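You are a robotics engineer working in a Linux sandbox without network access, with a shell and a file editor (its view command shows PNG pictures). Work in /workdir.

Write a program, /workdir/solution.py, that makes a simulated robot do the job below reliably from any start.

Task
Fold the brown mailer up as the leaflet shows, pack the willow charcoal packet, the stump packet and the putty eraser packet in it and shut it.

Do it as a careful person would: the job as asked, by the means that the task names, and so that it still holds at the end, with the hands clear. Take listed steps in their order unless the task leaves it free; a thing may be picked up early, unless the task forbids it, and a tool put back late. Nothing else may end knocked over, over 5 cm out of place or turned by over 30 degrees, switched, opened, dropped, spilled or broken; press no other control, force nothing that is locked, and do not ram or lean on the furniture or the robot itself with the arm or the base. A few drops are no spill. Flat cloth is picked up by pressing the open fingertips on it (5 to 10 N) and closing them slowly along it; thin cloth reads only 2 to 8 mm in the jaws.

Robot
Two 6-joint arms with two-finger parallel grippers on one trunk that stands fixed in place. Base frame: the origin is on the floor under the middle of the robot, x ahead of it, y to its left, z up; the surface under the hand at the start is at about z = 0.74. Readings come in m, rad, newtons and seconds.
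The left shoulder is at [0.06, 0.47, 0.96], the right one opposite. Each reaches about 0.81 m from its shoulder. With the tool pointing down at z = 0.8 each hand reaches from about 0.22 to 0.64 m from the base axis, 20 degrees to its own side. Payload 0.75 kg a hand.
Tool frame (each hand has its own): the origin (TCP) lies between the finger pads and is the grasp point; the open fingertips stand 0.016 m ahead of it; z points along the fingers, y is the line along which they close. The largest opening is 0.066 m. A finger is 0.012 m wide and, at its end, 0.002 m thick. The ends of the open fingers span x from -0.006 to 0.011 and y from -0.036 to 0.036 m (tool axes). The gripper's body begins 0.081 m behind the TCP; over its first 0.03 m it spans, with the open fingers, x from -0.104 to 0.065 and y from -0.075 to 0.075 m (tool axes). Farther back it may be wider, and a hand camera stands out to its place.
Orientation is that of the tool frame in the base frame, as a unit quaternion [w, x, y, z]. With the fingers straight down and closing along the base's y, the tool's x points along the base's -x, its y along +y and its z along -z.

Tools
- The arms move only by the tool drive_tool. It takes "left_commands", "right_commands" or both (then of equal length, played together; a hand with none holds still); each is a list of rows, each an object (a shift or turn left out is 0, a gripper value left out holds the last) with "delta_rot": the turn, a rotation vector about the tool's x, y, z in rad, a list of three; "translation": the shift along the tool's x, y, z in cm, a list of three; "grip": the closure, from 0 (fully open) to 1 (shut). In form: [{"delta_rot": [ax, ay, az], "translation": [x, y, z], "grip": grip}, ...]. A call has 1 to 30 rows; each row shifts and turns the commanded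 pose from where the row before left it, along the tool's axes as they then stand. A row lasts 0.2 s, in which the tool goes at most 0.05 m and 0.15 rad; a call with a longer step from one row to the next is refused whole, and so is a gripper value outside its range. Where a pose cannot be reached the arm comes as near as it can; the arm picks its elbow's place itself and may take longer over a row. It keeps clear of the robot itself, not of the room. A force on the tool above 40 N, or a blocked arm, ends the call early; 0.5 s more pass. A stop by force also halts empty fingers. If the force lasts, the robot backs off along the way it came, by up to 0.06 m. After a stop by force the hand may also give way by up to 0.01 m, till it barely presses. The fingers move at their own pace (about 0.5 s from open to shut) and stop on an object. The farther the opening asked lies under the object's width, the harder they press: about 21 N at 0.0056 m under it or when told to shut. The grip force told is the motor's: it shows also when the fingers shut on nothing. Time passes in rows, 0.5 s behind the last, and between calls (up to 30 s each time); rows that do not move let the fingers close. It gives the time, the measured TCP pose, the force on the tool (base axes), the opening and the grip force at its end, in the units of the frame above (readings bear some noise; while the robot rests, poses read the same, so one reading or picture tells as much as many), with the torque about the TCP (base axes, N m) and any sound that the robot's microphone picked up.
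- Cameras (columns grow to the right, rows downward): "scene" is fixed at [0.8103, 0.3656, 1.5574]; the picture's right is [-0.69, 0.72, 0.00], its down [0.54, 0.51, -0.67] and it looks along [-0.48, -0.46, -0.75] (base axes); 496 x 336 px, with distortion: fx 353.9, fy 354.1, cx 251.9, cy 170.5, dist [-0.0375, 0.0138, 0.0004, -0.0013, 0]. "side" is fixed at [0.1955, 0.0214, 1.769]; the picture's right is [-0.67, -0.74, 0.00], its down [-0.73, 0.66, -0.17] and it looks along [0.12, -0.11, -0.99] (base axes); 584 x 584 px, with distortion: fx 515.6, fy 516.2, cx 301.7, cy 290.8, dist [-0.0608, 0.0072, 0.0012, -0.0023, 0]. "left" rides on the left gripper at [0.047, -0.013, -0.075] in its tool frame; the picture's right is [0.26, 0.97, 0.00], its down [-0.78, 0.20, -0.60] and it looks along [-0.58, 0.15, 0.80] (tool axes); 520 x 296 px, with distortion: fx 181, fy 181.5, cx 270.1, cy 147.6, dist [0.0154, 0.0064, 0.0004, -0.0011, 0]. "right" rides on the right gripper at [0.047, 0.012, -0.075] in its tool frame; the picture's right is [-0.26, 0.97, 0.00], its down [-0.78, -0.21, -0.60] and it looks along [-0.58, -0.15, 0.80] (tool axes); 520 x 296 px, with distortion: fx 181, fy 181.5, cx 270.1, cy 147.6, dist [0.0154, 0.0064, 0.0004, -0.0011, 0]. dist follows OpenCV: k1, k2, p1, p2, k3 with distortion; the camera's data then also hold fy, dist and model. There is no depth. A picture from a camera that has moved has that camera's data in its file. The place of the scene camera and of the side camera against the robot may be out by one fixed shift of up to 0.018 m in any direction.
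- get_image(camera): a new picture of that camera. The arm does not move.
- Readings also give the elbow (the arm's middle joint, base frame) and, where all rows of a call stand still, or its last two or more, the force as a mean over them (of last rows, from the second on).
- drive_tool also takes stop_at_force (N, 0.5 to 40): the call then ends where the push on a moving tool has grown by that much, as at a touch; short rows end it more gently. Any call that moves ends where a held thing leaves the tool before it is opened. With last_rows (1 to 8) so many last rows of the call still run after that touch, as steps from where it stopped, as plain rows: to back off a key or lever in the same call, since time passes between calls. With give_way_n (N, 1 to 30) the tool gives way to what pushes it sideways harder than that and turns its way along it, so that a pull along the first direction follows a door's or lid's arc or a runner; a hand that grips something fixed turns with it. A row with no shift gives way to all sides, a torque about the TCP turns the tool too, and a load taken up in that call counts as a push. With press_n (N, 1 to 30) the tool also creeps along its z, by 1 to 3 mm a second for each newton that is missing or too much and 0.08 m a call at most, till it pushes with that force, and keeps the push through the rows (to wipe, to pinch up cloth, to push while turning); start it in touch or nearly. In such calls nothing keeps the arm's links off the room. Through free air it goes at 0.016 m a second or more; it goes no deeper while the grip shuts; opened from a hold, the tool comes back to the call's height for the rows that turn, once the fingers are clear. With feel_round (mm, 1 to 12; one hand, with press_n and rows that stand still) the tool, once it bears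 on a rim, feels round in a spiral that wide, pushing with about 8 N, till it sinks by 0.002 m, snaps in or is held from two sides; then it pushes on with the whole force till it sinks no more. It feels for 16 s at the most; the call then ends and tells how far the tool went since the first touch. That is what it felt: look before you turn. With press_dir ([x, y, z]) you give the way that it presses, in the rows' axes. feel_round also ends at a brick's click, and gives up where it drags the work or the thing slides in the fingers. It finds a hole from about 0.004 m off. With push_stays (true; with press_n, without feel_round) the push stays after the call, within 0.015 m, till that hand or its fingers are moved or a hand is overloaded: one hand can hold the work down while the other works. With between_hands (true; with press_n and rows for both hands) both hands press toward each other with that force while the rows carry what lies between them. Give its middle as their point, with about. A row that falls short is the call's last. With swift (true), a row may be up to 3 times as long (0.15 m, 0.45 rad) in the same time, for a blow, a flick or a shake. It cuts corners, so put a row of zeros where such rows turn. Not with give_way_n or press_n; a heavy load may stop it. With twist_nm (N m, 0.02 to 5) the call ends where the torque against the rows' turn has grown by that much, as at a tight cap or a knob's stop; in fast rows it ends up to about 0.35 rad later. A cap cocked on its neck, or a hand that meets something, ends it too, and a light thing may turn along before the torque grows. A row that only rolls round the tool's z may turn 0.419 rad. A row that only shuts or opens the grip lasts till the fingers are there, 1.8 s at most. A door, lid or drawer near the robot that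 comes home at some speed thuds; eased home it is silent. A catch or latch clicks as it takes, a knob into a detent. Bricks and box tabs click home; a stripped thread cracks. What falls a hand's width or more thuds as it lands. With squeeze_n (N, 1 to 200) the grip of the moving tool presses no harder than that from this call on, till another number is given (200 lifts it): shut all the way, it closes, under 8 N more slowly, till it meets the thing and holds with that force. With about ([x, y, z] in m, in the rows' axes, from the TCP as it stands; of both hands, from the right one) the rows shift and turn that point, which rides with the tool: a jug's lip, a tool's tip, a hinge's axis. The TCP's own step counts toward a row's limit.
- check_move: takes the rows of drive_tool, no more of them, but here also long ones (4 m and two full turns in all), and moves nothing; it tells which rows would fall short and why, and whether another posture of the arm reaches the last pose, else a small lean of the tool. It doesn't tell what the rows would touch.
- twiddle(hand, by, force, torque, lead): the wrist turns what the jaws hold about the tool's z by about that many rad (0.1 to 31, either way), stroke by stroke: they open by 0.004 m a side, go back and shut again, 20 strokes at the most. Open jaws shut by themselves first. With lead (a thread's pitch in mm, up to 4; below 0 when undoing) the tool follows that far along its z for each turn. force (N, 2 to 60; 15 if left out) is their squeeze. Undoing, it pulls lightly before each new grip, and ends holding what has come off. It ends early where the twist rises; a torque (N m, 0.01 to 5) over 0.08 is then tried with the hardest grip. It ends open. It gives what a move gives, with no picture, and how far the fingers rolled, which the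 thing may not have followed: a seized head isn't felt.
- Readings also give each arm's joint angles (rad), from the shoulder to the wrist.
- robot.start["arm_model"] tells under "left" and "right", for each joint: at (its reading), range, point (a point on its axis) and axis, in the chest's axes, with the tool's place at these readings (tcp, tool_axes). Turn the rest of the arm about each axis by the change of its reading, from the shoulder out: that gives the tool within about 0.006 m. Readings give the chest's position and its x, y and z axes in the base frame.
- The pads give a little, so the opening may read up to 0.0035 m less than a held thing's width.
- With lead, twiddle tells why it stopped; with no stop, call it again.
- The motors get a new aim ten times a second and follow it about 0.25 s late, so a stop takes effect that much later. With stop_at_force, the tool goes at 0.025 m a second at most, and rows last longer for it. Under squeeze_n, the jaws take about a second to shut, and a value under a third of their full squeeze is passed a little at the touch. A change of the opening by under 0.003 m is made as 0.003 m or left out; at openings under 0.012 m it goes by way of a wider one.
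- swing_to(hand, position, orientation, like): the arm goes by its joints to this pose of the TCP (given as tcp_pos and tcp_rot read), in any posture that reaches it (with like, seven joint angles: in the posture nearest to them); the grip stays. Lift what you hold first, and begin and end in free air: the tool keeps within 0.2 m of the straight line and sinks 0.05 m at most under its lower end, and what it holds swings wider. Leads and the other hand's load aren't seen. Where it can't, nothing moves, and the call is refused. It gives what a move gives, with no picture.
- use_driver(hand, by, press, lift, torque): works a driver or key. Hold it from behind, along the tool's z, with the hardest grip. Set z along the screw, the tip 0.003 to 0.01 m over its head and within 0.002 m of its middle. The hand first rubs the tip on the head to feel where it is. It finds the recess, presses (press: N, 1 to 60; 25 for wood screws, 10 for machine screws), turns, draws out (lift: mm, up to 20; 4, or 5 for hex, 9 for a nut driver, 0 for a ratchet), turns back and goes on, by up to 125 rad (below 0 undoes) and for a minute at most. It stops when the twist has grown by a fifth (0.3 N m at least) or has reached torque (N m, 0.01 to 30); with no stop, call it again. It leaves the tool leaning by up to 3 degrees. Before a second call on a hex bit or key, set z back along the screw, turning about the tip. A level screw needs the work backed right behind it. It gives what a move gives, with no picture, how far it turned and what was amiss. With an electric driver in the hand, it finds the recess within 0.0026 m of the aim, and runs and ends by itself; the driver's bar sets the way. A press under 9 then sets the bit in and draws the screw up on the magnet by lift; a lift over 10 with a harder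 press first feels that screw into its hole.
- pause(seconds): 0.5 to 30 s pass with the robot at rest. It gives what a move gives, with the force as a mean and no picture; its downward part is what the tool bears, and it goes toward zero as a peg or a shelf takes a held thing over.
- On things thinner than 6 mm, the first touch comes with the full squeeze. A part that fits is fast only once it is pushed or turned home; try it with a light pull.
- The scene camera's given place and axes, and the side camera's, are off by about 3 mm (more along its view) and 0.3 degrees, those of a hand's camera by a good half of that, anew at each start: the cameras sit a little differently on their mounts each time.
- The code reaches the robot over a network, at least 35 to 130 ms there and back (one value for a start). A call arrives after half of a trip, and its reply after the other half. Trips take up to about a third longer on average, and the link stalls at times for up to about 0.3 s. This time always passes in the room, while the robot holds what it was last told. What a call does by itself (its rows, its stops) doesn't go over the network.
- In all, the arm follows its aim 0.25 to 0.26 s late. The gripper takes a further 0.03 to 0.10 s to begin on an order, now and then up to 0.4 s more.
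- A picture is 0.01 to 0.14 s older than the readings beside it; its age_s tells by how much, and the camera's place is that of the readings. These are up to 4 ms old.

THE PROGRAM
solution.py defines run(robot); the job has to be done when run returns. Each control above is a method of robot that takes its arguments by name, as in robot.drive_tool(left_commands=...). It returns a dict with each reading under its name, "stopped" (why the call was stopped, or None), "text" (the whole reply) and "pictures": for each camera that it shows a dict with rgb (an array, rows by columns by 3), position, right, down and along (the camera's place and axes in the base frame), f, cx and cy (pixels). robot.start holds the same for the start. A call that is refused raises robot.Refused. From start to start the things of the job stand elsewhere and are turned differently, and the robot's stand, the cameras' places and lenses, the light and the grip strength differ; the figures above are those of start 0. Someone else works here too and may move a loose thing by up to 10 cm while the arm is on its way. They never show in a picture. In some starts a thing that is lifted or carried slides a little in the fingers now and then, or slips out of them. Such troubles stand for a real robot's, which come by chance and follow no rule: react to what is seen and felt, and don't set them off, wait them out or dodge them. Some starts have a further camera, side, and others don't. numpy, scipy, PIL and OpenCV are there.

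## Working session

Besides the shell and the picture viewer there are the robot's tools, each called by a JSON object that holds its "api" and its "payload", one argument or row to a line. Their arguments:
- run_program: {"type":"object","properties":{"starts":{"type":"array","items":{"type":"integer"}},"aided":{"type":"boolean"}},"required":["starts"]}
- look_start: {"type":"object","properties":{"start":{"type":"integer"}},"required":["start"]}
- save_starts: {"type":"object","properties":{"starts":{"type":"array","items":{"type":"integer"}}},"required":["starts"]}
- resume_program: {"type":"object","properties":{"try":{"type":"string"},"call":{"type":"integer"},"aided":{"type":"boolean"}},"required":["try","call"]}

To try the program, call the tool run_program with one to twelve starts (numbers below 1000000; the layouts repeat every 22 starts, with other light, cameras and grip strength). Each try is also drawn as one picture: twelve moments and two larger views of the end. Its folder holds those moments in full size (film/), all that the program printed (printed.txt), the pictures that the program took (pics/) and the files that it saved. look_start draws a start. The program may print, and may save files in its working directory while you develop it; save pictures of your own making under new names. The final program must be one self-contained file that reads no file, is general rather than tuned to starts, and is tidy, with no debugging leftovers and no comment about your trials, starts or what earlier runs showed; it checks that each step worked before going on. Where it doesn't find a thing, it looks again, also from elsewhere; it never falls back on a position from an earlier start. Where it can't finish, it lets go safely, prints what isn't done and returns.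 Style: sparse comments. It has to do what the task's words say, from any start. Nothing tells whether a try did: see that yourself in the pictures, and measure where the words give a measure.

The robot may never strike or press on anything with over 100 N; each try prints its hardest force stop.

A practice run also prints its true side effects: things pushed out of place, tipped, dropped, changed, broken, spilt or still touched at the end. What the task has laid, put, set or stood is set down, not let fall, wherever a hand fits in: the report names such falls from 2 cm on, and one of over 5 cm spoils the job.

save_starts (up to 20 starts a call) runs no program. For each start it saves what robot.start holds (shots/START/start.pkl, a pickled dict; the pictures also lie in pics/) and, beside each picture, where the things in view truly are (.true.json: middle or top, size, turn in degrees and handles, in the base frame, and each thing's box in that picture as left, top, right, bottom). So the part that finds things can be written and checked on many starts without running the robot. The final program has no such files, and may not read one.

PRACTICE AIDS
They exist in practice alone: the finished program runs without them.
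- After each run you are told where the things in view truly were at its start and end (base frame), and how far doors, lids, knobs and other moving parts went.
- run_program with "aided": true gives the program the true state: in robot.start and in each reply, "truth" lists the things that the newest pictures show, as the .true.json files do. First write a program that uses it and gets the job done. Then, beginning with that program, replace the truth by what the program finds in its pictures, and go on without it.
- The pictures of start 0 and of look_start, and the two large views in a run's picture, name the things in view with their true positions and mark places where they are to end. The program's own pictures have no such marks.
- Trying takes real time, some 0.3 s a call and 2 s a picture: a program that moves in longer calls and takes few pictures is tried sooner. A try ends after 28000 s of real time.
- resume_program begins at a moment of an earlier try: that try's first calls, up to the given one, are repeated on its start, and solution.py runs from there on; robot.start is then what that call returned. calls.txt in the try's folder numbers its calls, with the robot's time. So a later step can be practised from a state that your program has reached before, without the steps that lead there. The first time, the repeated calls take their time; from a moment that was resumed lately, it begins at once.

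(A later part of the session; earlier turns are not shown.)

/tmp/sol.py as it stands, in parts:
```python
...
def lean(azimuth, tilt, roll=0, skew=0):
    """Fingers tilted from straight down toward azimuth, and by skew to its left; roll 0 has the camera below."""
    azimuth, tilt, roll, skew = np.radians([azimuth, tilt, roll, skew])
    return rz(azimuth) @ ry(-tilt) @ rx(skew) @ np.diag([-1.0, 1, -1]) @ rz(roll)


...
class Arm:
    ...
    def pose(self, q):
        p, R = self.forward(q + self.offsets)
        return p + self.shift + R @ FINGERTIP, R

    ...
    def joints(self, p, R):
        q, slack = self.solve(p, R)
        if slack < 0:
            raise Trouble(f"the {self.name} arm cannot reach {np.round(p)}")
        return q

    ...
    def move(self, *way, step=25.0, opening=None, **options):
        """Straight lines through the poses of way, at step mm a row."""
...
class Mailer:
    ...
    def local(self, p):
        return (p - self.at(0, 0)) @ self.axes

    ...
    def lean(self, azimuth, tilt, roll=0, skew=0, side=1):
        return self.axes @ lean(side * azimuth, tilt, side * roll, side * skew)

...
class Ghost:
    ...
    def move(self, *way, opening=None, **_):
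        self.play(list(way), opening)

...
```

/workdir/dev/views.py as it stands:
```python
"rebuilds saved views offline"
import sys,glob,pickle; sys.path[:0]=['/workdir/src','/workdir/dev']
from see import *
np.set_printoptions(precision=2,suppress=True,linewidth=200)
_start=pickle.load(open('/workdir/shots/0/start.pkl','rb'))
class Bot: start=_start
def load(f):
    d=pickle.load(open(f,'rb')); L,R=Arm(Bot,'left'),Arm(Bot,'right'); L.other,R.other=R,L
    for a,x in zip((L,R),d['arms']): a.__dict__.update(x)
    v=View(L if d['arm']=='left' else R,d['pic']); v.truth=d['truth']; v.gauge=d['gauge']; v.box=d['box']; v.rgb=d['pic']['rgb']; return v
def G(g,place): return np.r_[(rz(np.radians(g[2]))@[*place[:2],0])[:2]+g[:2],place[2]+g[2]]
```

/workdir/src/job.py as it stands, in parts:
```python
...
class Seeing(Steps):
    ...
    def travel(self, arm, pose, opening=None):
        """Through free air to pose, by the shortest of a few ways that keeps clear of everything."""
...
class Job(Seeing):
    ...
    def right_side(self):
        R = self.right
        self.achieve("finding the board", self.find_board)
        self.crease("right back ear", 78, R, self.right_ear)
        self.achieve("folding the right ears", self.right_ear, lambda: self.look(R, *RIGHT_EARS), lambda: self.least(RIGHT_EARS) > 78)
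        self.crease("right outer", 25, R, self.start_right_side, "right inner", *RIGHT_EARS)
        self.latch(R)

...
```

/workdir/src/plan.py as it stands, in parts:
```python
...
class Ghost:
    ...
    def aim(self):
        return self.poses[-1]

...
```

```bash
cd /workdir; grep -n -i -E "CAL|TROUBLE|true" runs/089_start5[138]/log.txt runs/089_start44/log.txt runs/089_start65/log.txt | cut -c1-330
```

```text
runs/089_start51/log.txt:1:CAL  0.87 0.83 0.81 0.83 0.83 0.79 0.83 0.87 0.80 0.83 0.83 0.79 0.84 0.84 box [393.4 199.1  21.3] left [ 0.8 -0.8  0.6 -5.7 -0.1 -4.8] [ 1.   3.9 -4.7] right [-0.5  0.2  0.1  1.5  2.3 -0.8] [-0.9 -3.9  8.4]
runs/089_start51/log.txt:2:TROUBLE #32 finding the mailer | Trouble('the pictures of the flat mailer do not agree') ['calibrate:78', 'calibrate:93']
runs/089_start51/log.txt:3:CAL  0.86 0.83 0.82 0.83 0.83 0.76 0.83 0.88 0.83 0.84 0.84 0.80 0.85 0.84 box [394.7 197.7  21.2] left [ 0.8 -0.4  0.2 -5.8 -0.1 -4.6] [ 0.6  4.6 -4.2] right [-0.6  0.4 -0.4  1.4  2.6 -0.7] [-0.6 -4.6  5.7]
runs/089_start51/log.txt:4:true [399.4 200.7  22. ]
runs/089_start51/log.txt:7:SAVED begin call 73
runs/089_start51/log.txt:33:SAVED walls call 175
runs/089_start51/log.txt:51:  call 255 ['stopped in row 1 (left hand): the held thing left the tool; the commanded pose is now the measured one']
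runs/089_start51/log.txt:52:TROUBLE #255 rolling in the left wall | Trouble('the left arm was held up: stopped in row 1 (left hand): the held thing left the tool; the commanded pose is now the measured one') ['action:312', 'at_side:285', 'roll_side:271', 'move:242', 'play:232', 'drive:225']
runs/089_start51/log.txt:57:TROUBLE #274 rolling in the left wall | Trouble('the right arm cannot reach [424. 169. 785.]') ['action:312', 'at_side:284', 'station:181', 'shift:174', 'carry:180', 'move:242', 'play:229', 'joints:183']
runs/089_start51/log.txt:62:TROUBLE #289 rolling in the left wall | Trouble('the right arm cannot reach [448. 153. 785.]') ['action:312', 'at_side:284', 'station:181', 'shift:174', 'carry:180', 'move:242', 'play:229', 'joints:183']
runs/089_start51/log.txt:66:TROUBLE #302 rolling in the left wall | Trouble('the right arm cannot reach [424. 169. 785.]') ['action:312', 'at_side:284', 'station:181', 'shift:174', 'carry:180', 'move:242', 'play:229', 'joints:183']
runs/089_start51/log.txt:67:TROUBLE #306 rolling in the left wall | Trouble('it did not work in several tries') ['left_side:455', 'latch:323', 'achieve:238']
runs/089_start53/log.txt:1:CAL  0.86 0.84 0.82 0.86 0.85 0.81 0.86 0.80 0.81 0.82 0.83 0.81 0.83 0.84 box [347.7 116.4  -2. ] left [-1.1  0.2  0.5  3.1 -2.2  4. ] [-4.7  0.8  3. ] right [-0.6  0.  -0.1  1.6  3.6  0.3] [ 4.7 -0.8  2.6]
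runs/089_start53/log.txt:2:TROUBLE #33 finding the mailer | Trouble('the pictures of the flat mailer do not agree') ['calibrate:78', 'calibrate:93']
runs/089_start53/log.txt:3:CAL  0.87 0.84 0.81 0.88 0.85 0.81 0.86 0.81 0.82 0.84 0.83 0.80 0.83 0.83 box [348.  117.2  -2.2] left [-1.  -0.1  0.6  3.  -1.9  4.3] [-4.6  0.1 -1. ] right [-0.7 -0.2  0.2  1.6  3.5  0.4] [ 4.6 -0.   2. ]
runs/089_start53/log.txt:4:true [349.7 115.3  -1.5]
runs/089_start53/log.txt:6:SAVED begin call 73
runs/089_start53/log.txt:35:SAVED walls call 188
runs/089_start53/log.txt:54:  call 274 ['heard: click']
runs/089_start53/log.txt:59:SAVED left_side call 287
runs/089_start53/log.txt:80:  call 365 ['heard: click']
runs/089_start53/log.txt:83:SAVED right_side call 370
runs/089_start53/log.txt:89:     err [  7.9 -10.6  -0.2   0. ] local [  36.1 -440.1    0. ]
runs/089_start53/log.txt:94:     err [ 1.5 -1.9  0.1  0. ] local [  82.9 -403.     0. ]
runs/089_start53/log.txt:96:     err [ 1.2 -1.7  0.   0. ] local [  82.6 -402.9    0. ]
runs/089_start53/log.txt:100:     err [ 3.4  1.1 -0.7 -0.2] local [-0.3  8.2  0. ]
runs/089_start53/log.txt:103:     err [ 1.7 -1.   0.2  0. ] local [ 144.2 -339.7    0. ]
runs/089_start53/log.txt:107:     err [ 1.1 -0.3  0.2  0. ] local [ 143.4 -339.1    0. ]
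runs/089_start53/log.txt:109:     err [ 0.8 -0.1  0.1  0. ] local [ 143.  -338.9    0. ]
runs/089_start53/log.txt:113:     err [ 3.1  1.2 -0.3 -0.2] local [0.7 7.7 0. ]
runs/089_start53/log.txt:116:     err [ 2.7 -1.6  0.2  0. ] local [ 202.7 -279.     0. ]
runs/089_start53/log.txt:120:     err [ 1.3 -0.1 -0.1  0. ] local [ 201.2 -277.7    0. ]
runs/089_start53/log.txt:122:     err [ 0.8 -0.   0.   0. ] local [ 200.6 -277.8    0. ]
runs/089_start53/log.txt:126:     err [ 2.8  2.1 -0.5 -0.2] local [2.  8.6 0. ]
runs/089_start53/log.txt:127:SAVED packets call 448
runs/089_start53/log.txt:146:SAVED lid call 561
runs/089_start58/log.txt:1:CAL  0.85 0.88 0.82 0.82 0.83 0.82 0.87 0.82 0.82 0.82 0.83 0.78 0.82 0.84 box [341.7 263.4  -7.3] left [ 0.3 -0.1  0.3 -1.4  1.3 -0.7] [ 2.7 -0.   1.1] right [ 0.7  0.3 -0.1 -3.1  2.   2.8] [-2.7  0.   1.9]
runs/089_start58/log.txt:2:true [345.6 265.3  -6.9]
runs/089_start58/log.txt:4:SAVED begin call 36
runs/089_start58/log.txt:27:SAVED walls call 125
runs/089_start58/log.txt:46:  call 208 ['heard: click']
runs/089_start58/log.txt:51:SAVED left_side call 221
runs/089_start58/log.txt:73:  call 305 ['heard: click']
runs/089_start58/log.txt:76:SAVED right_side call 310
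runs/089_start58/log.txt:82:     err [ 0.6 -2.6 -0.3  0. ] local [ 202.1 -240.6    0. ]
runs/089_start58/log.txt:87:     err [ 0.4 -2.  -0.5  0. ] local [ 227.7 -191.5    0. ]
runs/089_start58/log.txt:89:     err [ 0.5 -4.3 -0.3  0. ] local [ 228.1 -193.8    0. ]
runs/089_start58/log.txt:93:     err [ 4.   5.6 -0.  -0.2] local [-1. 13.  0.]
runs/089_start58/log.txt:96:     err [ 1.2 10.8 -0.4 -0.2] local [-3.6 17.9  0. ]
runs/089_start58/log.txt:98:     err [-0.3 -0.   0.1 -0.2] local [-3.5  7.   0. ]
runs/089_start58/log.txt:100:     err [-0.2 -0.   0.1 -0.2] local [-3.4  7.   0. ]
runs/089_start58/log.txt:104:     err [ 4.3  5.5 -0.7 -0.2] local [ 2.  11.5  0. ]
runs/089_start58/log.txt:107:     err [ 0.2  2.9 -0.6 -0.2] local [-1.7  8.4  0. ]
runs/089_start58/log.txt:110:     err [ 4.4  6.1 -0.6 -0.2] local [ 1.8 12.   0. ]
runs/089_start58/log.txt:113:     err [ 1.   8.1 -0.3 -0.2] local [-1.9 13.6  0. ]
runs/089_start58/log.txt:115:     err [ 0.3  0.1 -0.2 -0.2] local [-1.4  5.5  0. ]
runs/089_start58/log.txt:117:     err [ 0.  -0.7 -0.3 -0.2] local [-1.6  4.8  0. ]
runs/089_start58/log.txt:121:     err [ 3.2  5.7 -0.1 -0.2] local [-0.1 11.8  0. ]
runs/089_start58/log.txt:124:     err [ 0.7 11.3  0.1 -0.2] local [-3.4 17.   0. ]
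runs/089_start58/log.txt:126:     err [ 0.   0.6  0.5 -0.2] local [-2.5  6.3  0. ]
runs/089_start58/log.txt:128:     err [-0.3 -0.3  0.3 -0.2] local [-2.8  5.3  0. ]
runs/089_start58/log.txt:132:     err [ 3.8  5.2 -0.2 -0.2] local [ 0.4 12.4  0. ]
runs/089_start58/log.txt:135:     err [ 0.9 10.4 -0.3 -0.2] local [-3.2 17.2  0. ]
runs/089_start58/log.txt:137:     err [-0.2 -0.2  0.3 -0.2] local [-2.9  6.5  0. ]
runs/089_start58/log.txt:139:     err [-0.3 -0.8  0.1 -0.2] local [-2.9  5.9  0. ]
runs/089_start58/log.txt:143:     err [ 2.7  0.6 -0.8 -0.2] local [0.1 5.8 0. ]
runs/089_start58/log.txt:146:     err [ 1.3 -0.5 -0.1  0. ] local [ 144.8 -210.9    0. ]
runs/089_start58/log.txt:150:     err [ 0.4  0.  -0.1  0. ] local [ 143.8 -210.6    0. ]
runs/089_start58/log.txt:152:     err [ 0.5  0.1 -0.2  0. ] local [ 143.9 -210.4    0. ]
runs/089_start58/log.txt:156:     err [ 2.5  2.4  0.5 -0.2] local [1.1 9.4 0. ]
runs/089_start58/log.txt:159:     err [ 0.2 -0.2 -0.   0. ] local [  61.7 -235.3    0. ]
runs/089_start58/log.txt:163:     err [ 0.6 -0.6 -0.2  0. ] local [  62.2 -235.7    0. ]
runs/089_start58/log.txt:165:     err [ 0.4 -0.2 -0.4  0. ] local [  61.9 -235.4    0. ]
runs/089_start58/log.txt:169:     err [ 2.3  3.1 -0.2 -0.2] local [ 0.9 10.   0. ]
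runs/089_start58/log.txt:170:SAVED packets call 482
runs/089_start58/log.txt:178:TROUBLE #521 folding the tuck panel | Trouble('the left hand did not get hold of the tuck') ['start_tuck:404', 'bend:337', 'hold:161', 'clasp:46']
runs/089_start58/log.txt:190:  call 603 ['stopped in row 1 (left hand): the held thing left the tool; the commanded pose is now the measured one']
runs/089_start58/log.txt:191:TROUBLE #603 folding the lid panel | Trouble('the right arm was held up: stopped in row 1 (left hand): the held thing left the tool; the commanded pose is now the measured one') ['close:439', 'let_go:165', 'jaws:256', 'drive:225']
runs/089_start58/log.txt:201:SAVED lid call 660
runs/089_start44/log.txt:1:CAL  0.87 0.73 0.73 0.88 0.77 0.68 0.82 0.81 0.81 0.82 0.85 0.77 0.82 0.84 box [314.2 122.4   0.9] left [ 0.4 -0.6  0.6 -3.3 -1.8  0.6] [ 4.4 -1.7  0.4] right [ 1.2  0.6 -0.5 -6.1 -0.  -1.6] [-4.4  1.7  0.4]
runs/089_start44/log.txt:2:true [308.2 127.9   1.2]
runs/089_start44/log.txt:5:SAVED begin call 38
runs/089_start44/log.txt:28:SAVED walls call 127
runs/089_start44/log.txt:47:  call 213 ['heard: click']
runs/089_start44/log.txt:52:SAVED left_side call 226
runs/089_start44/log.txt:72:  call 300 ['heard: click']
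runs/089_start44/log.txt:77:SAVED right_side call 311
runs/089_start44/log.txt:83:     err [-3.8 -0.8 -0.1  0. ] local [  -0.8 -479.7    0. ]
runs/089_start44/log.txt:88:     err [-4.2 -0.3  0.2  0. ] local [  59. -461.    0.]
runs/089_start44/log.txt:90:     err [-3.5 -0.4  0.2  0. ] local [  59.7 -461.     0. ]
runs/089_start44/log.txt:91:TROUBLE #337 packing the willow charcoal packet | Trouble('the right arm was held up: None') ['<lambda>:388', 'transfer:377', 'put:332', 'set_down:321', 'move:242', 'play:232', 'drive:225']
runs/089_start44/log.txt:98:     err [-3.3 -1.2  0.1  0. ] local [  49.6 -465.9    0. ]
runs/089_start44/log.txt:103:     err [-3.  -0.6  0.5  0. ] local [  41.7 -465.3    0. ]
runs/089_start44/log.txt:105:     err [-2.6 -0.6  0.5  0. ] local [  42.  -465.4    0. ]
runs/089_start44/log.txt:109:     err [ 2.9  5.1 -0.5 -0.2] local [-0.5 13.8  0. ]
runs/089_start44/log.txt:114:     err [ 1.3  2.2  0.1 -0.2] local [-1.8 10.8  0. ]
runs/089_start44/log.txt:117:     err [ 3.2  5.4 -0.4 -0.2] local [-0.4 14.   0. ]
runs/089_start44/log.txt:122:     err [ 1.7  2.2  0.2 -0.2] local [-1.5 10.6  0. ]
runs/089_start44/log.txt:125:     err [ 3.1  4.9 -0.5 -0.2] local [-0.6 13.8  0. ]
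runs/089_start44/log.txt:130:     err [ 1.8  2.3  0.1 -0.2] local [-1.6 11.   0. ]
runs/089_start44/log.txt:133:     err [ 2.8  4.2 -0.6 -0.2] local [-0.9 13.1  0. ]
runs/089_start44/log.txt:138:     err [ 1.9  2.3  0.1 -0.2] local [-1.6 11.2  0. ]
runs/089_start44/log.txt:141:     err [ 3.1  4.1 -0.3 -0.2] local [-0.8 13.2  0. ]
runs/089_start44/log.txt:142:TROUBLE #416 packing the willow charcoal packet | Trouble('it did not work in several tries') ['packets:468', 'pack:388', 'achieve:238']
runs/089_start65/log.txt:1:CAL  0.88 0.81 0.81 0.86 0.83 0.79 0.84 0.86 0.81 0.86 0.86 0.80 0.83 0.86 box [397.3 262.4  26.2] left [-0.8  0.5 -0.3  4.8  1.7  2.4] [ 3.1 -4.1  1.1] right [ 2.   0.3 -0.5 -5.4 -0.9  0.1] [-3.   4.1 -1.8]
runs/089_start65/log.txt:2:true [397.1 259.6  26.1]
runs/089_start65/log.txt:4:SAVED begin call 36
runs/089_start65/log.txt:27:SAVED walls call 125
runs/089_start65/log.txt:46:  call 209 ['heard: click']
runs/089_start65/log.txt:51:SAVED left_side call 222
runs/089_start65/log.txt:74:  call 305 ['heard: click']
runs/089_start65/log.txt:77:SAVED right_side call 310
runs/089_start65/log.txt:83:     err [-0.5 -1.7  0.3  0. ] local [  -9.5 -239.2    0. ]
runs/089_start65/log.txt:88:     err [ 0.4 -1.5  0.3  0. ] local [  16.  -225.6    0. ]
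runs/089_start65/log.txt:90:     err [ 0.6 -0.5  0.1  0. ] local [  16.2 -224.5    0. ]
runs/089_start65/log.txt:91:TROUBLE #336 packing the willow charcoal packet | Trouble('the right arm was held up: None') ['<lambda>:388', 'transfer:377', 'put:332', 'set_down:321', 'move:242', 'play:232', 'drive:225']
runs/089_start65/log.txt:98:     err [-1.2 -3.9  0.1  0. ] local [  13.9 -233.8    0. ]
runs/089_start65/log.txt:103:     err [-0.3 -2.7  0.2  0. ] local [  12.5 -231.7    0. ]
runs/089_start65/log.txt:105:     err [ 0.5 -1.8  0.2  0. ] local [  13.  -230.7    0. ]
runs/089_start65/log.txt:109:     err [ 2.4  4.6 -1.7 -0.2] local [-1.8 11.4  0. ]
runs/089_start65/log.txt:114:     err [ 1.2  2.  -0.7 -0.2] local [-2.5  8.7  0. ]
runs/089_start65/log.txt:117:     err [ 2.9  4.4 -1.5 -0.2] local [-1.4 11.4  0. ]
runs/089_start65/log.txt:122:     err [ 0.9  1.8 -0.8 -0.2] local [-2.9  8.5  0. ]
runs/089_start65/log.txt:125:     err [ 2.7  4.8 -1.6 -0.2] local [-1.6 11.5  0. ]
runs/089_start65/log.txt:130:     err [ 1.5  1.9 -0.5 -0.2] local [-2.4  8.5  0. ]
runs/089_start65/log.txt:133:     err [ 3.4  4.9 -1.  -0.2] local [-1.1 11.4  0. ]
runs/089_start65/log.txt:136:     err [ 0.3 -1.6  0.3  0. ] local [ 103.6 -226.8    0. ]
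runs/089_start65/log.txt:140:     err [ 0.8 -0.2  0.4  0. ] local [ 103.9 -225.3    0. ]
runs/089_start65/log.txt:142:     err [0.9 0.1 0.4 0. ] local [ 103.9 -225.     0. ]
runs/089_start65/log.txt:146:     err [ 1.3  1.1 -0.7 -0.2] local [-3.1  6.4  0. ]
runs/089_start65/log.txt:149:     err [ 0.7 -0.6  1.4  0. ] local [ 189.  -230.2    0. ]
runs/089_start65/log.txt:153:     err [0.8 0.1 0.3 0. ] local [ 189.  -229.5    0. ]
runs/089_start65/log.txt:155:     err [0.7 0.3 0.2 0. ] local [ 188.9 -229.3    0. ]
runs/089_start65/log.txt:159:     err [ 10.9  14.7   1.3 -16.2] local [ 5.1 21.4  0. ]
runs/089_start65/log.txt:160:SAVED packets call 452
runs/089_start65/log.txt:180:SAVED lid call 569
```

```bash
cd /workdir; sed -n 78,112p runs/089_start44/log.txt | cut -c1-260; echo; sed -n 78,110p runs/089_start65/log.txt | cut -c1-260; ls runs/089_start44 | grep -v pkl; sed -n 330,345p runs/089_start44/calls.txt | cut -c1-300
```

```text
station [365.3 111.9   0.8] 27.66
    lid back #315 (365 112 1.1) back=86 lid=-76 Rbe=89 Rtop=87 | l at [-51.5  33.7  46. ] err [2.3 0.5 0.1] w 2.2 | r at [118.4 -39.2  80.6] err [-8.2  9.   6.7] w 0.0
look r #318 t703 (365 110 0.9) lid=-40 ag 0.80 | z -0 tilt 0 err [ 0.1 -1.3 -0.1] Rtop+7 Rinner-7
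board [ 369.1 -285.7    0.2] 0.88
spot willow charcoal 0.88 [ 371.7 -369.6    0.6] 18
     err [-3.8 -0.8 -0.1  0. ] local [  -0.8 -479.7    0. ]
grasp 1 22 15
station [376.  94.  -7.] 17.34
look r #325 t712 (373 96 -7.5) ag 0.81 | z 1 tilt 0 err [ 0.5  0.6 -0.2] Rtop+7 Rinner-7
spot willow charcoal 0.93 [ 371.4 -369.1    0.9] 18
     err [-4.2 -0.3  0.2  0. ] local [  59. -461.    0.]
spot willow charcoal 0.92 [ 372.  -369.2    0.9] 18
     err [-3.5 -0.4  0.2  0. ] local [  59.7 -461.     0. ]
TROUBLE #337 packing the willow charcoal packet | Trouble('the right arm was held up: None') ['<lambda>:388', 'transfer:377', 'put:332', 'set_down:321', 'move:242', 'play:232', 'drive:225']
    down #343 (378 96 -6.6) back=89 Rfe=90 Rinner=92 tips [  44.8 -445.3   24.3] [  49.6 -484.    24.3] w 39.0 err [-0.4 -1.6 -0.7] F [-9.8, -2.4, 3.3]
look r #355 t760 (378 98 -6.9) ag 0.85 | z 1 tilt 0 err [ 0.7  0.4 -0.4] Rtop+7
spot willow charcoal
spot willow charcoal
board [ 369.1 -285.5    0.2] 0.89
spot willow charcoal 0.88 [ 371.2 -370.9   -0.2] 18
     err [-3.3 -1.2  0.1  0. ] local [  49.6 -465.9    0. ]
grasp 1 22 13.36
station [377.9  97.5  -6.9] 13.36
look r #367 t775 (381 97 -6.3) ag 0.84 | z -0 tilt 0 err [ 0.3  0.2 -0.2] Rtop+7 Rinner-7
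spot willow charcoal 0.92 [ 371.5 -370.3    0.3] 18
     err [-3.  -0.6  0.5  0. ] local [  41.7 -465.3    0. ]
spot willow charcoal 0.92 [ 371.9 -370.4    0.2] 18
     err [-2.6 -0.6  0.5  0. ] local [  42.  -465.4    0. ]
    down #382 (382 96 -6.1)  tips [15.   6.6 10.8] [-23.9   6.5  10.5] w 38.9 err [-0.8  0.5  0.8] F [11.9, 18.7, 4.1]
look r #387 t809 (382 95 -6.8) ag 0.82 | z -0 tilt 0 err [ 0.5 -0.1 -0.3] Rtop+7 Rinner-7
spot willow charcoal 0.82 [382.8 108.3  82.2] 2.80
     err [ 2.9  5.1 -0.5 -0.2] local [-0.5 13.8  0. ]
board [ 369.1 -285.8    0.3] 0.87
spot willow charcoal
board [464.3  55.1  68.5] -0.10

station [364.8 111.2  -0.2] 24.72
    lid back #314 (365 110 0.7) back=86 lid=-77 | l at [-50.9  35.1  47.4] err [ 3.1 -2.5  1.5] w 2.6 | r at [121.3 -39.3  79.4] err [-4.7  9.9  5.4] w 0.0
look r #317 t717 (364 109 0.4) lid=-41 ag 0.79 | z -0 tilt 0 err [ 0.3 -1.2 -0.1] Rtop+7 Rinner-8
board [ 439.4 -148.3   77.4] 0.81
spot willow charcoal 0.85 [ 356.5 -130.    77.4] 18
     err [-0.5 -1.7  0.3  0. ] local [  -9.5 -239.2    0. ]
grasp 1 22 15
station [376.  94.  -7.] 19.68
look r #324 t726 (374 96 -8.2) ag 0.81 | z -0 tilt 0 err [ 0.6  0.2 -0.2] Rtop+7 Rinner-8
spot willow charcoal 0.60 [ 357.3 -129.9   77.4] 18
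     err [ 0.4 -1.5  0.3  0. ] local [  16.  -225.6    0. ]
spot willow charcoal 0.67 [ 357.6 -128.8   77.3] 18
     err [ 0.6 -0.5  0.1  0. ] local [  16.2 -224.5    0. ]
TROUBLE #336 packing the willow charcoal packet | Trouble('the right arm was held up: None') ['<lambda>:388', 'transfer:377', 'put:332', 'set_down:321', 'move:242', 'play:232', 'drive:225']
    down #343 (374 94 -7.9) back=89 Rfe=90 Rtop=87 Rinner=93 tips [  33.  -225.1   23.5] [  -5.7 -221.9   23.5] w 38.9 err [-0.8 -0.9 -1.5] F [-0.2, -1.0, -7.0]
look r #355 t776 (374 97 -8.2) ag 0.86 | z 1 tilt 0 err [ 0.7 -0.1 -0.1] Rtop+7
spot willow charcoal
spot willow charcoal
board [ 439.5 -148.5   77.5] 0.83
spot willow charcoal 0.75 [ 353.8 -136.2   77.2] 18
     err [-1.2 -3.9  0.1  0. ] local [  13.9 -233.8    0. ]
grasp 1 22 15
station [373.5  97.1  -8.2] 19.01
look r #367 t790 (376 96 -8.5) ag 0.83 | z -0 tilt 0 err [ 0.6  0.3 -0.4] Rtop+7 Rinner-8
spot willow charcoal 0.69 [ 354.7 -135.1   77.4] 18
     err [-0.3 -2.7  0.2  0. ] local [  12.5 -231.7    0. ]
spot willow charcoal 0.63 [ 355.4 -134.1   77.3] 18
     err [ 0.5 -1.8  0.2  0. ] local [  13.  -230.7    0. ]
    down #382 (377 95 -8.5)  tips [16.9  5.1 10.1] [-22.    5.1  10.1] w 38.9 err [ 1.5 -0.7  0.3] F [-8.3, -15.1, 8.3]
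look r #387 t823 (376 93 -9.8) ag 0.82 | z -0 tilt 0 err [ 0.6  0.2 -0.4] Rtop+7 Rinner-8
spot willow charcoal 0.80 [375.9 104.3  79.4] 2.80
     err [ 2.4  4.6 -1.7 -0.2] local [-1.8 11.4  0. ]
board [ 439.5 -148.5   77.5] 0.84
calls.txt
film
film.png
log.txt
pics
printed.txt
solution.py
330 716.6 s get_image
331 717.5 s drive_tool
332 719.3 s drive_tool
333 721.5 s drive_tool
334 723.3 s drive_tool
335 726.9 s drive_tool
336 729.3 s drive_tool
337 732.2 s drive_tool
338 733.9 s drive_tool
339 738.5 s drive_tool
340 739.5 s drive_tool
341 742.1 s drive_tool
342 743.1 s drive_tool
343 743.2 s get_image
344 744.4 s drive_tool
345 746.5 s drive_tool
```

```bash
cd /workdir; sed -n 170,205p runs/089_start58/log.txt | cut -c1-260; sed -n 150,162p runs/089_start65/log.txt | cut -c1-260
```

```text
SAVED packets call 482
station [376. 112.   0.] 8.20
look r #486 t958 (371 113 -1.2) ag 0.81 | z -0 tilt 0 err [ 0.8 -0.1 -0.2] 
look r #491 t963 (370 114 -0.8) lid=-40 ag 0.82 | z 1 tilt 0 err [ 0.8 -0.4  0. ] 
look l #498 t980 (371 115 -0.8) lid=-41 ag 0.77 | z 1 tilt 0 err [ 0.3  0.8 -0.1] 
   tuck over (371 116 -0.5) back=90 lid=-39 tuck=136 z -0 tilt 0  | l [189.   37.7  26.3] w 1.8 | r [172.3 -50.    1.7] w 1.8
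look l #513 t1009 (371 116 -0.6) tuck=30 lid=-43 ag 0.70 | z 1 tilt 0 err [ 0.1  0.5 -0. ] tuck-37
look l #516 t1011 (371 116 -0.8) lid=-58 ag 0.62 | z 1 tilt 0 err [ 0.2 -0.1 -0.2] lid-18 tuck-37
TROUBLE #521 folding the tuck panel | Trouble('the left hand did not get hold of the tuck') ['start_tuck:404', 'bend:337', 'hold:161', 'clasp:46']
look l #532 t1040 (370 116 -0.6) tuck=69 lid=-42 ag 0.63 | z -0 tilt 0 err [-1.5  0.5  0.4] lid-3
look r #541 t1062 (372 118 -0.3) ag 0.71 | z 3 tilt 3 err [3.3 1.  0.5] lid+4
   tuck over (373 118 0.1) back? lid=-5 tuck=66 z 3 tilt 3  | l [174.9  50.1   6.1] w 1.8 | r [163.3 -91.3  36.8] w 1.8
   tuck wing 130 (371 120 -1.1) back=91 lid=-5 tuck=66 z 4 tilt 4  | l [175.9  50.6   3.8] w 1.8 | r [175.4 -49.7 -32.7] [170.2 -50.2  27.1] w 60.0
look l #566 t1108 (379 118 -0.6) ag 0.65 | z 4 tilt 4 err [ 5.  -1.4 -1. ] lid+6 tuck-5
   tuck over (376 120 -0.4) back=91 lid=-5 tuck=66 z 4 tilt 4  | l [161.4  91.1  31.8] w 1.8 | r [170.5 -42.6   7.7] w 7.2
   tuck wing 130 (380 119 -0.9) back=91 lid=-6 tuck=66 z 4 tilt 3  | l [168.9  48.6  33.4] [173.7  49.2 -26.4] w 60.0 | r [169.8 -42.8   7.6] w 7.2
    wing #587 (380 118 -1.8) lid=-5 tuck=66 Lwing=148 Rwing=172 | l at [ 58.1  43.8 120.3] err [ 1.8  1.  -1.6] w 60.0 | r at [ 47.8 -43.  118.9] err [ 5.8 -2.1 -3. ] w 7.2
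look l #590 t1174 (383 118 -2.2) Lwing=89 lid=-2 ag 0.76 | z 3 tilt 3 err [ 2.8 -1.6 -0.5] lid+4 tuck-4
look l #594 t1178 (381 119 -2.4) lid=28 tuck=70 ag 0.75 | z 3 tilt 3 err [ 2.6 -1.3  0.2] lid+4 tuck+3
   tuck caged (378 121 -4.0) back=91 lid=24 tuck=137 z 4 tilt 4  | l [166.1  23.   -3.3] [183.4  22.2  34.1] w 41.2 | r [170.1 -43.2   4.6] w 7.0
  call 603 ['stopped in row 1 (left hand): the held thing left the tool; the commanded pose is now the measured one']
TROUBLE #603 folding the lid panel | Trouble('the right arm was held up: stopped in row 1 (left hand): the held thing left the tool; the commanded pose is now the measured one') ['close:439', 'let_go:165', 'jaws:256', 'drive:225']
look l #613 t1201 (365 133 -5.1) lid=2 ag 0.75 | z -0 tilt 0 err [0.5 0.2 0.2] tuck+33
look l #616 t1202 (365 133 -5.2) lid=2 tuck=68 ag 0.82 | z -0 tilt 0 err [ 0.9 -0.2  0.1] 
look r #624 t1218 (368 133 -7.2) ag 0.85 | z 1 tilt 0 err [ 1.4  0.6 -0.2] 
   tuck wing 130 (369 133 -6.7) back=90 lid=0 tuck=68 z 2 tilt 1  | l [231.4  38.8  37.2] w 1.8 | r [172.5 -48.4 -33.2] [172.5 -47.6  26.8] w 60.0
look l #638 t1243 (377 133 -9.6) lid=26 tuck=71 ag 0.76 | z 3 tilt 3 err [ 2.7 -1.1 -0.1] 
   tuck caged (377 134 -11.9) back=91 lid=23 tuck=134 z 3 tilt 2  | l [168.5  22.9  -2.4] [185.2  21.3  34.8] w 40.8 | r [173.6 -42.6   4.4] w 7.0
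   tuck tuck in (374 135 -15.9) back=91 lid=52 tuck=134 z -0 tilt 0  | l [167.9  24.4  -2.9] [183.7  20.   34. ] w 40.4 | r [ 211.  -151.6 -109.6] [ 226.1 -156.3  -77.3] w 36.0
   tuck pressed (370 136 -13.7) back=91 lid=92 tuck=88 z -0 tilt 0  | l [164.5  22.3  -2.9] [218.6  18.2 -14.4] w 55.4 | r [ 121.9 -153.3 -146.2] [ 154.3 -156.9 -130.9] w 36.0
look l #659 t1266 (370 135 -13.4) lid=96 ag 0.85 | z -0 tilt 0 err [ 0.1 -0.8  0.3] lid+5 Rwing-3
SAVED lid call 660
FINISHED t1266
grasp 1 22 15
station [375.8  92.9  -9.6] 19.61
spot putty eraser 0.95 [ 523.8 -164.9   77.4] 18
     err [0.8 0.1 0.3 0. ] local [ 189.  -229.5    0. ]
spot putty eraser 0.96 [ 523.7 -164.7   77.3] 18
     err [0.7 0.3 0.2 0. ] local [ 188.9 -229.3    0. ]
    down #446 (375 93 -9.3)  tips [17.6  6.3 42.7] [-21.7   6.4  42.4] w 39.3 err [0.3 1.  0.7] F [0.4, -0.9, 3.3]
look r #451 t915 (376 93 -9.6) ag 0.80 | z -0 tilt 0 err [ 0.7  0.4 -0.2] Rtop+7 Rinner-8
spot putty eraser 0.81 [394.2 121.7 168.9] 2.80 0.92 [384.4 113.4  81.4] 18.80 0.78 [375.2 103.1  79.1] 34.80
     err [ 10.9  14.7   1.3 -16.2] local [ 5.1 21.4  0. ]
SAVED packets call 452
station [376. 112.   0.] 7.91
look r #456 t920 (373 114 0.3) ag 0.82 | z -0 tilt 0 err [ 0.2  0.3 -0.5] Rtop+7 Rinner-8
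```

```bash
cd /workdir; cat dev/dry.py; cat dev/relook.py; cat dev/alldry.sh; ls runs/089_start44/pics | sed -n 1,400p | tr '\n' ' ' | cut -c1-1500
```

```text
"kinematic dry run with clearances: python3 dev/dry.py START [script] [-v]"
import sys,os,pickle,runpy,inspect; sys.path[:0]=['/workdir/src','/workdir/dev']
from harness import *
from truth import truth
KD=cKDTree
def boxpts(x,y,z,st=7):
    g=[np.linspace(a,b,max(2,int(abs(b-a)/st)+1)) for a,b in (x,y,z)]; G=np.stack(np.meshgrid(*g,indexing='ij'),-1)
    m=np.zeros(G.shape[:3],bool); m[[0,-1]]=m[:,[0,-1]]=m[:,:,[0,-1]]=True; return G[m]
def body(side):
    B={'rail':boxpts((-35,25),(-75,75),(-97,-130)),'motor':boxpts((-32,32),(-36,36),(-130,-230),10),'lump':boxpts((-110,-55),(-25,25),(-100,-165)),'cam':boxpts((30,65),(-13*side-18,-13*side+18),(-88,-118))}
    return np.vstack(list(B.values()))-[4,0,0],sum([[k]*len(v) for k,v in B.items()],[])
BODY={'left':body(1),'right':body(-1)}
def fing(w):
    o=[]
    for b in np.r_[0:97:4]:
        x0,x1=-3-0.275*b,11+0.26*b; y0,y1=w/2+0.07*b,w/2+np.interp(b,[0,50,75,97],[2,22,26,30])
        o+=[(x-4,s*y,-b) for x in np.linspace(x0,x1,5) for y in (y0,y1) for s in (1,-1)]
    return np.array(o)
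def links(a,q): e,w,_=a.links(q); return np.vstack([np.linspace(a.shoulder,e,15),np.linspace(e,w,20)])
class DryJob(Job):
    @property
    def spy(s): return s.fake
    def report(s,tag,*a):
        if tag not in('survey','located'): s.fake.say.append((tag,*a))
    def snap(s,arm): return None
    def save(s,n): pass
    def free_hands(s): raise RuntimeError('TROUBLE '+s.doing+' '+str(sys.exc_info()[1]))
    def spot_board(s,view): t=s.fake.T['stump packet']; s.room.board=np.array([*(1000*np.array(t['centre'][:2])),t['yaw']]); return s.room.board,1
    def calibrate(s):
        for arm,att in ((s.left,SURVEY[:-1]),(s.right,SURVEY),(s.left,SURVEY[-1:])):
            s.park(arm.other)
            for az,*r in att: t=s.box.at(40,0); s.view(arm,t,s.outward(arm,t)+az*arm.side,r[0],r[1]*arm.side,r[2])
        s.room.measure(s.box)
    def spot(s,view,name,near=None):
        s.fake.held=PACKETS[name][1][1]
        if near is s.box.place: return np.r_[s.box.at(-3,5)[:2],s.box.yaw+90],CARD+16*len(s.packed)
        t=s.fake.T[name+' packet']; return np.r_[1000*np.array(t['centre'][:2]),t['yaw']],18
def still(views,box,loose,fixed,reach): box.agreement=1; box.doubt=dict.fromkeys(PANELS,1); return box
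job.locate=still
class Fake:
    class Refused(Exception): pass
    def __init__(s,i):
        s.start=pickle.load(open(f'/workdir/shots/{i}/start.pkl','rb')); s.T=truth(i); s.held=3; s.t=0; s.rep={}; s.key=None; s.say=[]
    def dry(s,resume):
        J=DryJob(s); J.fake=s; J.box=truth_box({short(k):t for k,t in s.T.items()},None)
        if resume: J.__dict__.update(pickle.load(open('/workdir/runs/'+resume+'.pkl','rb'))[0]); J.left.robot=J.right.robot=s
        s.J=J; s.A={a.name:a for a in (J.left,J.right)}; s.q={h:a.q.copy() for h,a in s.A.items()}; s.w={h:a.opening for h,a in s.A.items()}; s.queue={h:[] for h in s.A}
        row=getattr(Arm.rows,'orig',Arm.rows)
        def f(a,q,opening): s.queue[a.name].append((q,opening)); return row(a,q,opening)
        f.orig=row; Arm.rows=f; return J
    def out(s):
        o={'text':'click' if any(f.function=='roll_side' for f in inspect.stack(0)) else '','stopped':None,'t':s.t}
        for h,a in s.A.items():
            q=s.q[h]; g=-a.side; o[h+'_joint angles']=[g*q[0],q[1],0,q[2],g*q[3],q[4],g*q[5]]; o[h+'_tcp_pos']=a.forward(q)[0]/1000; o[h+'_contact_force']=[0,0,0]; o[h+'_gripper_width']=max(s.w[h],s.grasp(h))/1000
        return o
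    def grasp(s,h):
        st=[f.function for f in inspect.stack(0)]
        return 54 if 'pinch_ear' in st else 6 if 'fold_wing' in st else s.held if 'transfer' in st and 'station' not in st and 'grip' not in st else 3
    def pause(s,seconds): s.t+=seconds; return s.out()
    def cloud(s,h):
        p,R=s.A[h].pose(s.q[h]); return BODY[h][0]@R.T+p,fing(s.w[h])@R.T+p,links(s.A[h],s.q[h])
    def put(s,k,v,info=''):
        r=s.rep.setdefault(s.key,{})
        if k not in r or v<r[k][0]: r[k]=(v,info)
    def drive_tool(s,**k):
        st=[(f.function,f.lineno) for f in inspect.stack(0) if f.filename.endswith(('steps.py','job.py'))]
        s.key=(s.J.doing.replace('folding the ','').replace(' panel',''),'/'.join(f for f,_ in st[2::-1])); travel=st[0][0]=='travel'
        box=s.J.box; tree=KD(box.surface(4)); room=s.J.room
        for h in s.A:
            for r in k.get(h+'_commands',[]):
                assert np.linalg.norm(r['translation'])<=5 and np.linalg.norm(r['delta_rot'])<=0.15,('long row',s.key,r)
            if not s.queue[h]: continue
            o='left' if h=='right' else 'right'; ob,of,ol=s.cloud(o); t1,t2=KD(np.vstack([ob,of])),KD(ol)
            for q,w in s.queue[h]:
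                s.q[h]=q.copy(); s.w[h]=float(w); s.t+=0.2; b,f,l=s.cloud(h); bf=np.vstack([b,f]); N=BODY[h][1]; at=box.local(s.A[h].pose(q)[0]).round(); u=dict(distance_upper_bound=100)
                s.put('hand',min(t1.query(bf[::3],**u)[0].min(),t2.query(bf[::5],**u)[0].min()-40,t1.query(l,**u)[0].min()-40,t2.query(l)[0].min()-80),at)
                s.put('room',room.gap(bf).min(),bf[room.gap(bf).argmin()].round()); s.put('wrist',room.gap(l[15:]).min()-35,at)
                if travel or '-v' in sys.argv:
                    s.put('table',b[:,2].min()-TABLE,N[b[:,2].argmin()]); d=tree.query(b,distance_upper_bound=15)[0]; s.put('card>'+N[d.argmin()],d.min(),at)
                if travel: s.put('card>finger',tree.query(f,distance_upper_bound=15)[0].min(),at)
            s.queue[h]=[]
        s.t+=0.7
        return s.out()
    def report(s,lim=5):
        if '-s' in sys.argv: print(' ; '.join(' '.join('%.0f'%x if isinstance(x,(float,int)) else str(x.round().astype(int)) if hasattr(x,'round') else x[:6] for x in t[1:]) for t in s.say))
        print('  margins',*['%.0f'%t[-1] for t in s.say if t[0] in('station','grasp')],'time %.0f'%s.t)
        for k,r in s.rep.items():
            t=[f'{n} {v:.0f} {i}' for n,(v,i) in r.items() if v<lim and not(n=='room' and k[1].endswith(('transfer','pick')))]
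            if t: print('   ',k[0],k[1],'|','; '.join(t))
if __name__=='__main__':
    os.makedirs('/tmp/dry',exist_ok=True); os.chdir('/tmp/dry'); a=[x for x in sys.argv[2:] if x[0]!='-']
    for i in sys.argv[1].split(','):
        F=Fake(int(i)); print('start',i,end='')
        try: runpy.run_path(a[0] if a else '/workdir/solution.py')['run'](F)
        except RuntimeError as e: print(e,F.key)
        finally: F.report()
"python3 dev/relook.py RUN [numbers]: locate again offline; with numbers draws them"
import sys; sys.path[:0]=['/workdir/dev']
from views import *
from vis import *
from mont import mont
import time
def ab(k): return k.replace('left ','L').replace('right ','R').replace('front ear','fe').replace('back ear','be')
if __name__=='__main__':
  ims=[]
  for run in sys.argv[1].split(','):
    for f in sorted(glob.glob(f'/workdir/runs/{run}/l0*.pkl')):
        n=int(f[-8:-4])
        if sys.argv[2:] and str(n) not in sys.argv[2:]: continue
        d=pickle.load(open(f,'rb')); vs=[load(f'/workdir/runs/{run}/v%04d.pkl'%k) for k in d['views']]; t=time.time(); e=locate(vs[-2:],d["before"],d["loose"],d.get("fixed",{k for k in PANELS if k.split()[-1] not in("lid","tuck","wing")}),28); b=d['truth']
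        print(run,n,vs[0].arm.name[0],e.place-b.place,'ag %.2f'%e.agreement,' '.join('%s %.0f>%.0f(%.0f)'%(ab(k),d['before'].angles[k],e.angles[k],b.angles[k]) for k in b.angles if k in d['seen'] and (k in d['loose'] or abs(e.angles[k]-b.angles[k])>3)),'%.1fs'%(time.time()-t))
        if sys.argv[2:]: ims+=[draw(vs[0],e)]
  if ims: mont(ims,'/workdir/v/a.png',2,0.7 if len(ims)>2 else 0.9,['']*len(ims))
cd /workdir; (python3 dev/dry.py 0,1,2,3,4,5,6,7,8,9,10 > /tmp/d1.txt 2>&1 & python3 dev/dry.py 11,12,13,14,15,16,17,18,19,20,21 > /tmp/d2.txt 2>&1; wait); cat /tmp/d1.txt /tmp/d2.txt | sed -E 's/\[ */[/g; s/  +/ /g; s/ ; / /g; s/action\/|at_side\/|achieve\/|<lambda>\///g' | cut -c1-200
000_left.json 000_left.png 000_right.json 000_right.png 000_scene.json 000_scene.png 000_side.json 000_side.png 004_left.json 004_left.png 007_left.json 007_left.png 011_left.json 011_left.png 014_left.json 014_left.png 016_left.json 016_left.png 018_left.json 018_left.png 023_right.json 023_right.png 025_right.json 025_right.png 028_right.json 028_right.png 032_right.json 032_right.png 034_right.json 034_right.png 037_right.json 037_right.png 040_right.json 040_right.png 044_left.json 044_left.png 045_scene.json 045_scene.png 047_right.json 047_right.png 049_right.json 049_right.png 057_left.json 057_left.png 059_left.json 059_left.png 065_left.json 065_left.png 066_scene.json 066_scene.png 070_left.json 070_left.png 074_scene.json 074_scene.png 082_left.json 082_left.png 084_scene.json 084_scene.png 090_left.json 090_left.png 093_scene.json 093_scene.png 096_scene.json 096_scene.png 102_left.json 102_left.png 103_scene.json 103_scene.png 110_left.json 110_left.png 112_left.json 112_left.png 117_left.json 117_left.png 118_scene.json 118_scene.png 122_left.json 122_left.png 125_scene.json 125_scene.png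 132_left.json 132_left.png 133_scene.json 133_scene.png 137_left.json 137_left.png 140_scene.json 140_scene.png 145_scene.json 145_scene.png 150_left.json 150_left.png 151_scene.json 151_scene.png 159_left.json 159_left.png 160_scene.json 160_scene.png 163_left.json 163_left.png 164_scene.json 164_scene.png 173_scene.json 173_scene.png 182_left.json 182_left.png 183_scene.json 
```

```bash
cd /workdir; cat > /tmp/t1.py <<'E'
import sys; sys.path[:0]=['/workdir/dev','/workdir/src']
from views import *
from job import *
import pickle
for run,vn in (('089_start44',330),('089_start44',375),('089_start65',329),('089_start65',375)):
    import os
    f=f'/workdir/runs/{run}/v%04d.pkl'%vn
    if not os.path.exists(f): print([x for x in sorted(os.listdir(f'/workdir/runs/{run}')) if x.startswith('v03')]); continue
    v=load(f); J=Job.__new__(Job); J.right=v.arm; J.left=v.arm.other; J.box=v.box; J.packed={}
    J.room=pickle.load(open(f'/workdir/runs/{run}/right_side.pkl','rb'))[0]['room']
    a=J.right
    def drive(joints,opening=None,**k):
        print('  drive',len(joints)); 
        for q in joints[:: max(1,len(joints)//8)]: print('     ',np.degrees(q).round(), J.box.local(a.pose(q)[0]).round())
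        print('   end',np.degrees(joints[-1]).round())
        a.q_aim=a.q=joints[-1]
    a.drive=drive; a.anchor=lambda:None
    p,R=a.aim(); print(run,vn,np.degrees(a.q_aim).round(),'L',np.degrees(J.left.q).round(),J.box.local(J.left.now()[0]).round())
    a.move((np.r_[p[:2],TABLE+100],R))
    R=J.box.lean(90,22,180); J.travel(a,(J.box.at(-15,-170,115),R)); over=J.box.at(-3,5,100); a.move((over,R),(over-UP*15,R))
E
python3 /tmp/t1.py
```

```text
089_start44 330 [ 13.  27. 106.  11.  69.  12.] L [-34.  27. 120. -69.  41. -55.] [-51.  32.  46.]
  drive 2
      [ 13.  25. 105.  11.  72.  12.] [  59. -461.   78.]
      [ 13.  22. 104.  11.  76.  13.] [  59. -461.  100.]
   end [ 13.  22. 104.  11.  76.  13.]
  drive 15
      [ 15.  22. 104.  12.  73.  21.] [  60. -442.   98.]
      [ 18.  22. 104.  13.  71.  29.] [  61. -422.   96.]
      [ 20.  22. 104.  14.  68.  37.] [  60. -402.   95.]
      [ 22.  22. 104.  15.  66.  45.] [  59. -382.   94.]
      [ 25.  21. 104.  16.  63.  54.] [  57. -362.   93.]
      [ 27.  21. 104.  17.  61.  62.] [  54. -342.   93.]
      [ 29.  21. 104.  18.  59.  70.] [  50. -321.   94.]
      [ 32.  21. 103.  19.  56.  78.] [  45. -301.   95.]
      [ 34.  21. 103.  19.  54.  86.] [  39. -282.   96.]
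      [ 36.  21. 103.  20.  51.  95.] [  32. -262.   98.]
      [ 39.  21. 103.  21.  49. 103.] [  25. -243.  101.]
      [ 41.  21. 103.  22.  47. 111.] [  16. -224.  104.]
      [ 43.  21. 103.  23.  44. 119.] [   7. -205.  107.]
      [ 46.  21. 103.  24.  42. 127.] [  -4. -187.  111.]
      [ 48.  20. 103.  25.  39. 136.] [ -15. -170.  115.]
   end [ 48.  20. 103.  25.  39. 136.]
  drive 9
      [ 50.  24.  98.  24.  41. 138.] [ -14. -148.  113.]
      [ 51.  27.  93.  23.  42. 141.] [ -12. -126.  111.]
      [ 52.  30.  87.  21.  44. 143.] [ -11. -104.  109.]
      [ 53.  34.  81.  20.  46. 145.] [ -9. -82. 108.]
      [ 54.  38.  74.  19.  49. 147.] [ -7. -61. 106.]
      [ 55.  42.  66.  18.  52. 149.] [ -6. -39. 104.]
      [ 56.  47.  58.  17.  56. 151.] [ -5. -17. 102.]
      [ 57.  53.  47.  16.  60. 153.] [ -3.   5. 100.]
      [ 57.  54.  48.  17.  58. 153.] [-3.  5. 85.]
   end [ 57.  54.  48.  17.  58. 153.]
['v0310.pkl', 'v0318.pkl', 'v0321.pkl', 'v0325.pkl', 'v0328.pkl', 'v0330.pkl', 'v0355.pkl', 'v0358.pkl', 'v0364.pkl', 'v0367.pkl', 'v0370.pkl', 'v0372.pkl', 'v0387.pkl', 'v0390.pkl', 'v0392.pkl', 'v0394.pkl', 'v0397.pkl', 'v0399.pkl']
089_start65 329 [ 40.  23. 114.  33.  29. 122.] L [-32.  26. 122. -77.  37. -56.] [-51.  34.  47.]
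  drive 2
      [ 40.  20. 113.  30.  32. 125.] [  16. -226.   77.]
      [ 40.  17. 112.  28.  36. 128.] [  16. -226.  100.]
   end [ 40.  17. 112.  28.  36. 128.]
  drive 2
      [ 44.  18. 108.  26.  38. 131.] [   2. -197.  107.]
      [ 48.  20. 104.  24.  40. 135.] [ -15. -170.  115.]
   end [ 48.  20. 104.  24.  40. 135.]
  drive 9
      [ 49.  23.  99.  23.  41. 138.] [ -13. -148.  113.]
      [ 50.  26.  94.  21.  43. 140.] [ -12. -126.  111.]
      [ 51.  30.  88.  20.  45. 142.] [ -11. -104.  109.]
      [ 53.  34.  82.  19.  47. 145.] [ -9. -83. 108.]
      [ 53.  38.  75.  18.  49. 147.] [ -8. -61. 106.]
      [ 54.  42.  67.  17.  52. 149.] [ -6. -39. 104.]
      [ 55.  47.  59.  16.  56. 151.] [ -4. -17. 102.]
      [ 56.  52.  48.  16.  61. 153.] [ -3.   5. 100.]
      [ 56.  53.  49.  16.  59. 152.] [-3.  5. 85.]
   end [ 56.  53.  49.  16.  59. 152.]
['v0309.pkl', 'v0317.pkl', 'v0320.pkl', 'v0324.pkl', 'v0327.pkl', 'v0329.pkl', 'v0355.pkl', 'v0358.pkl', 'v0364.pkl', 'v0367.pkl', 'v0370.pkl', 'v0372.pkl', 'v0387.pkl', 'v0390.pkl', 'v0392.pkl', 'v0394.pkl', 'v0397.pkl', 'v0399.pkl']
```

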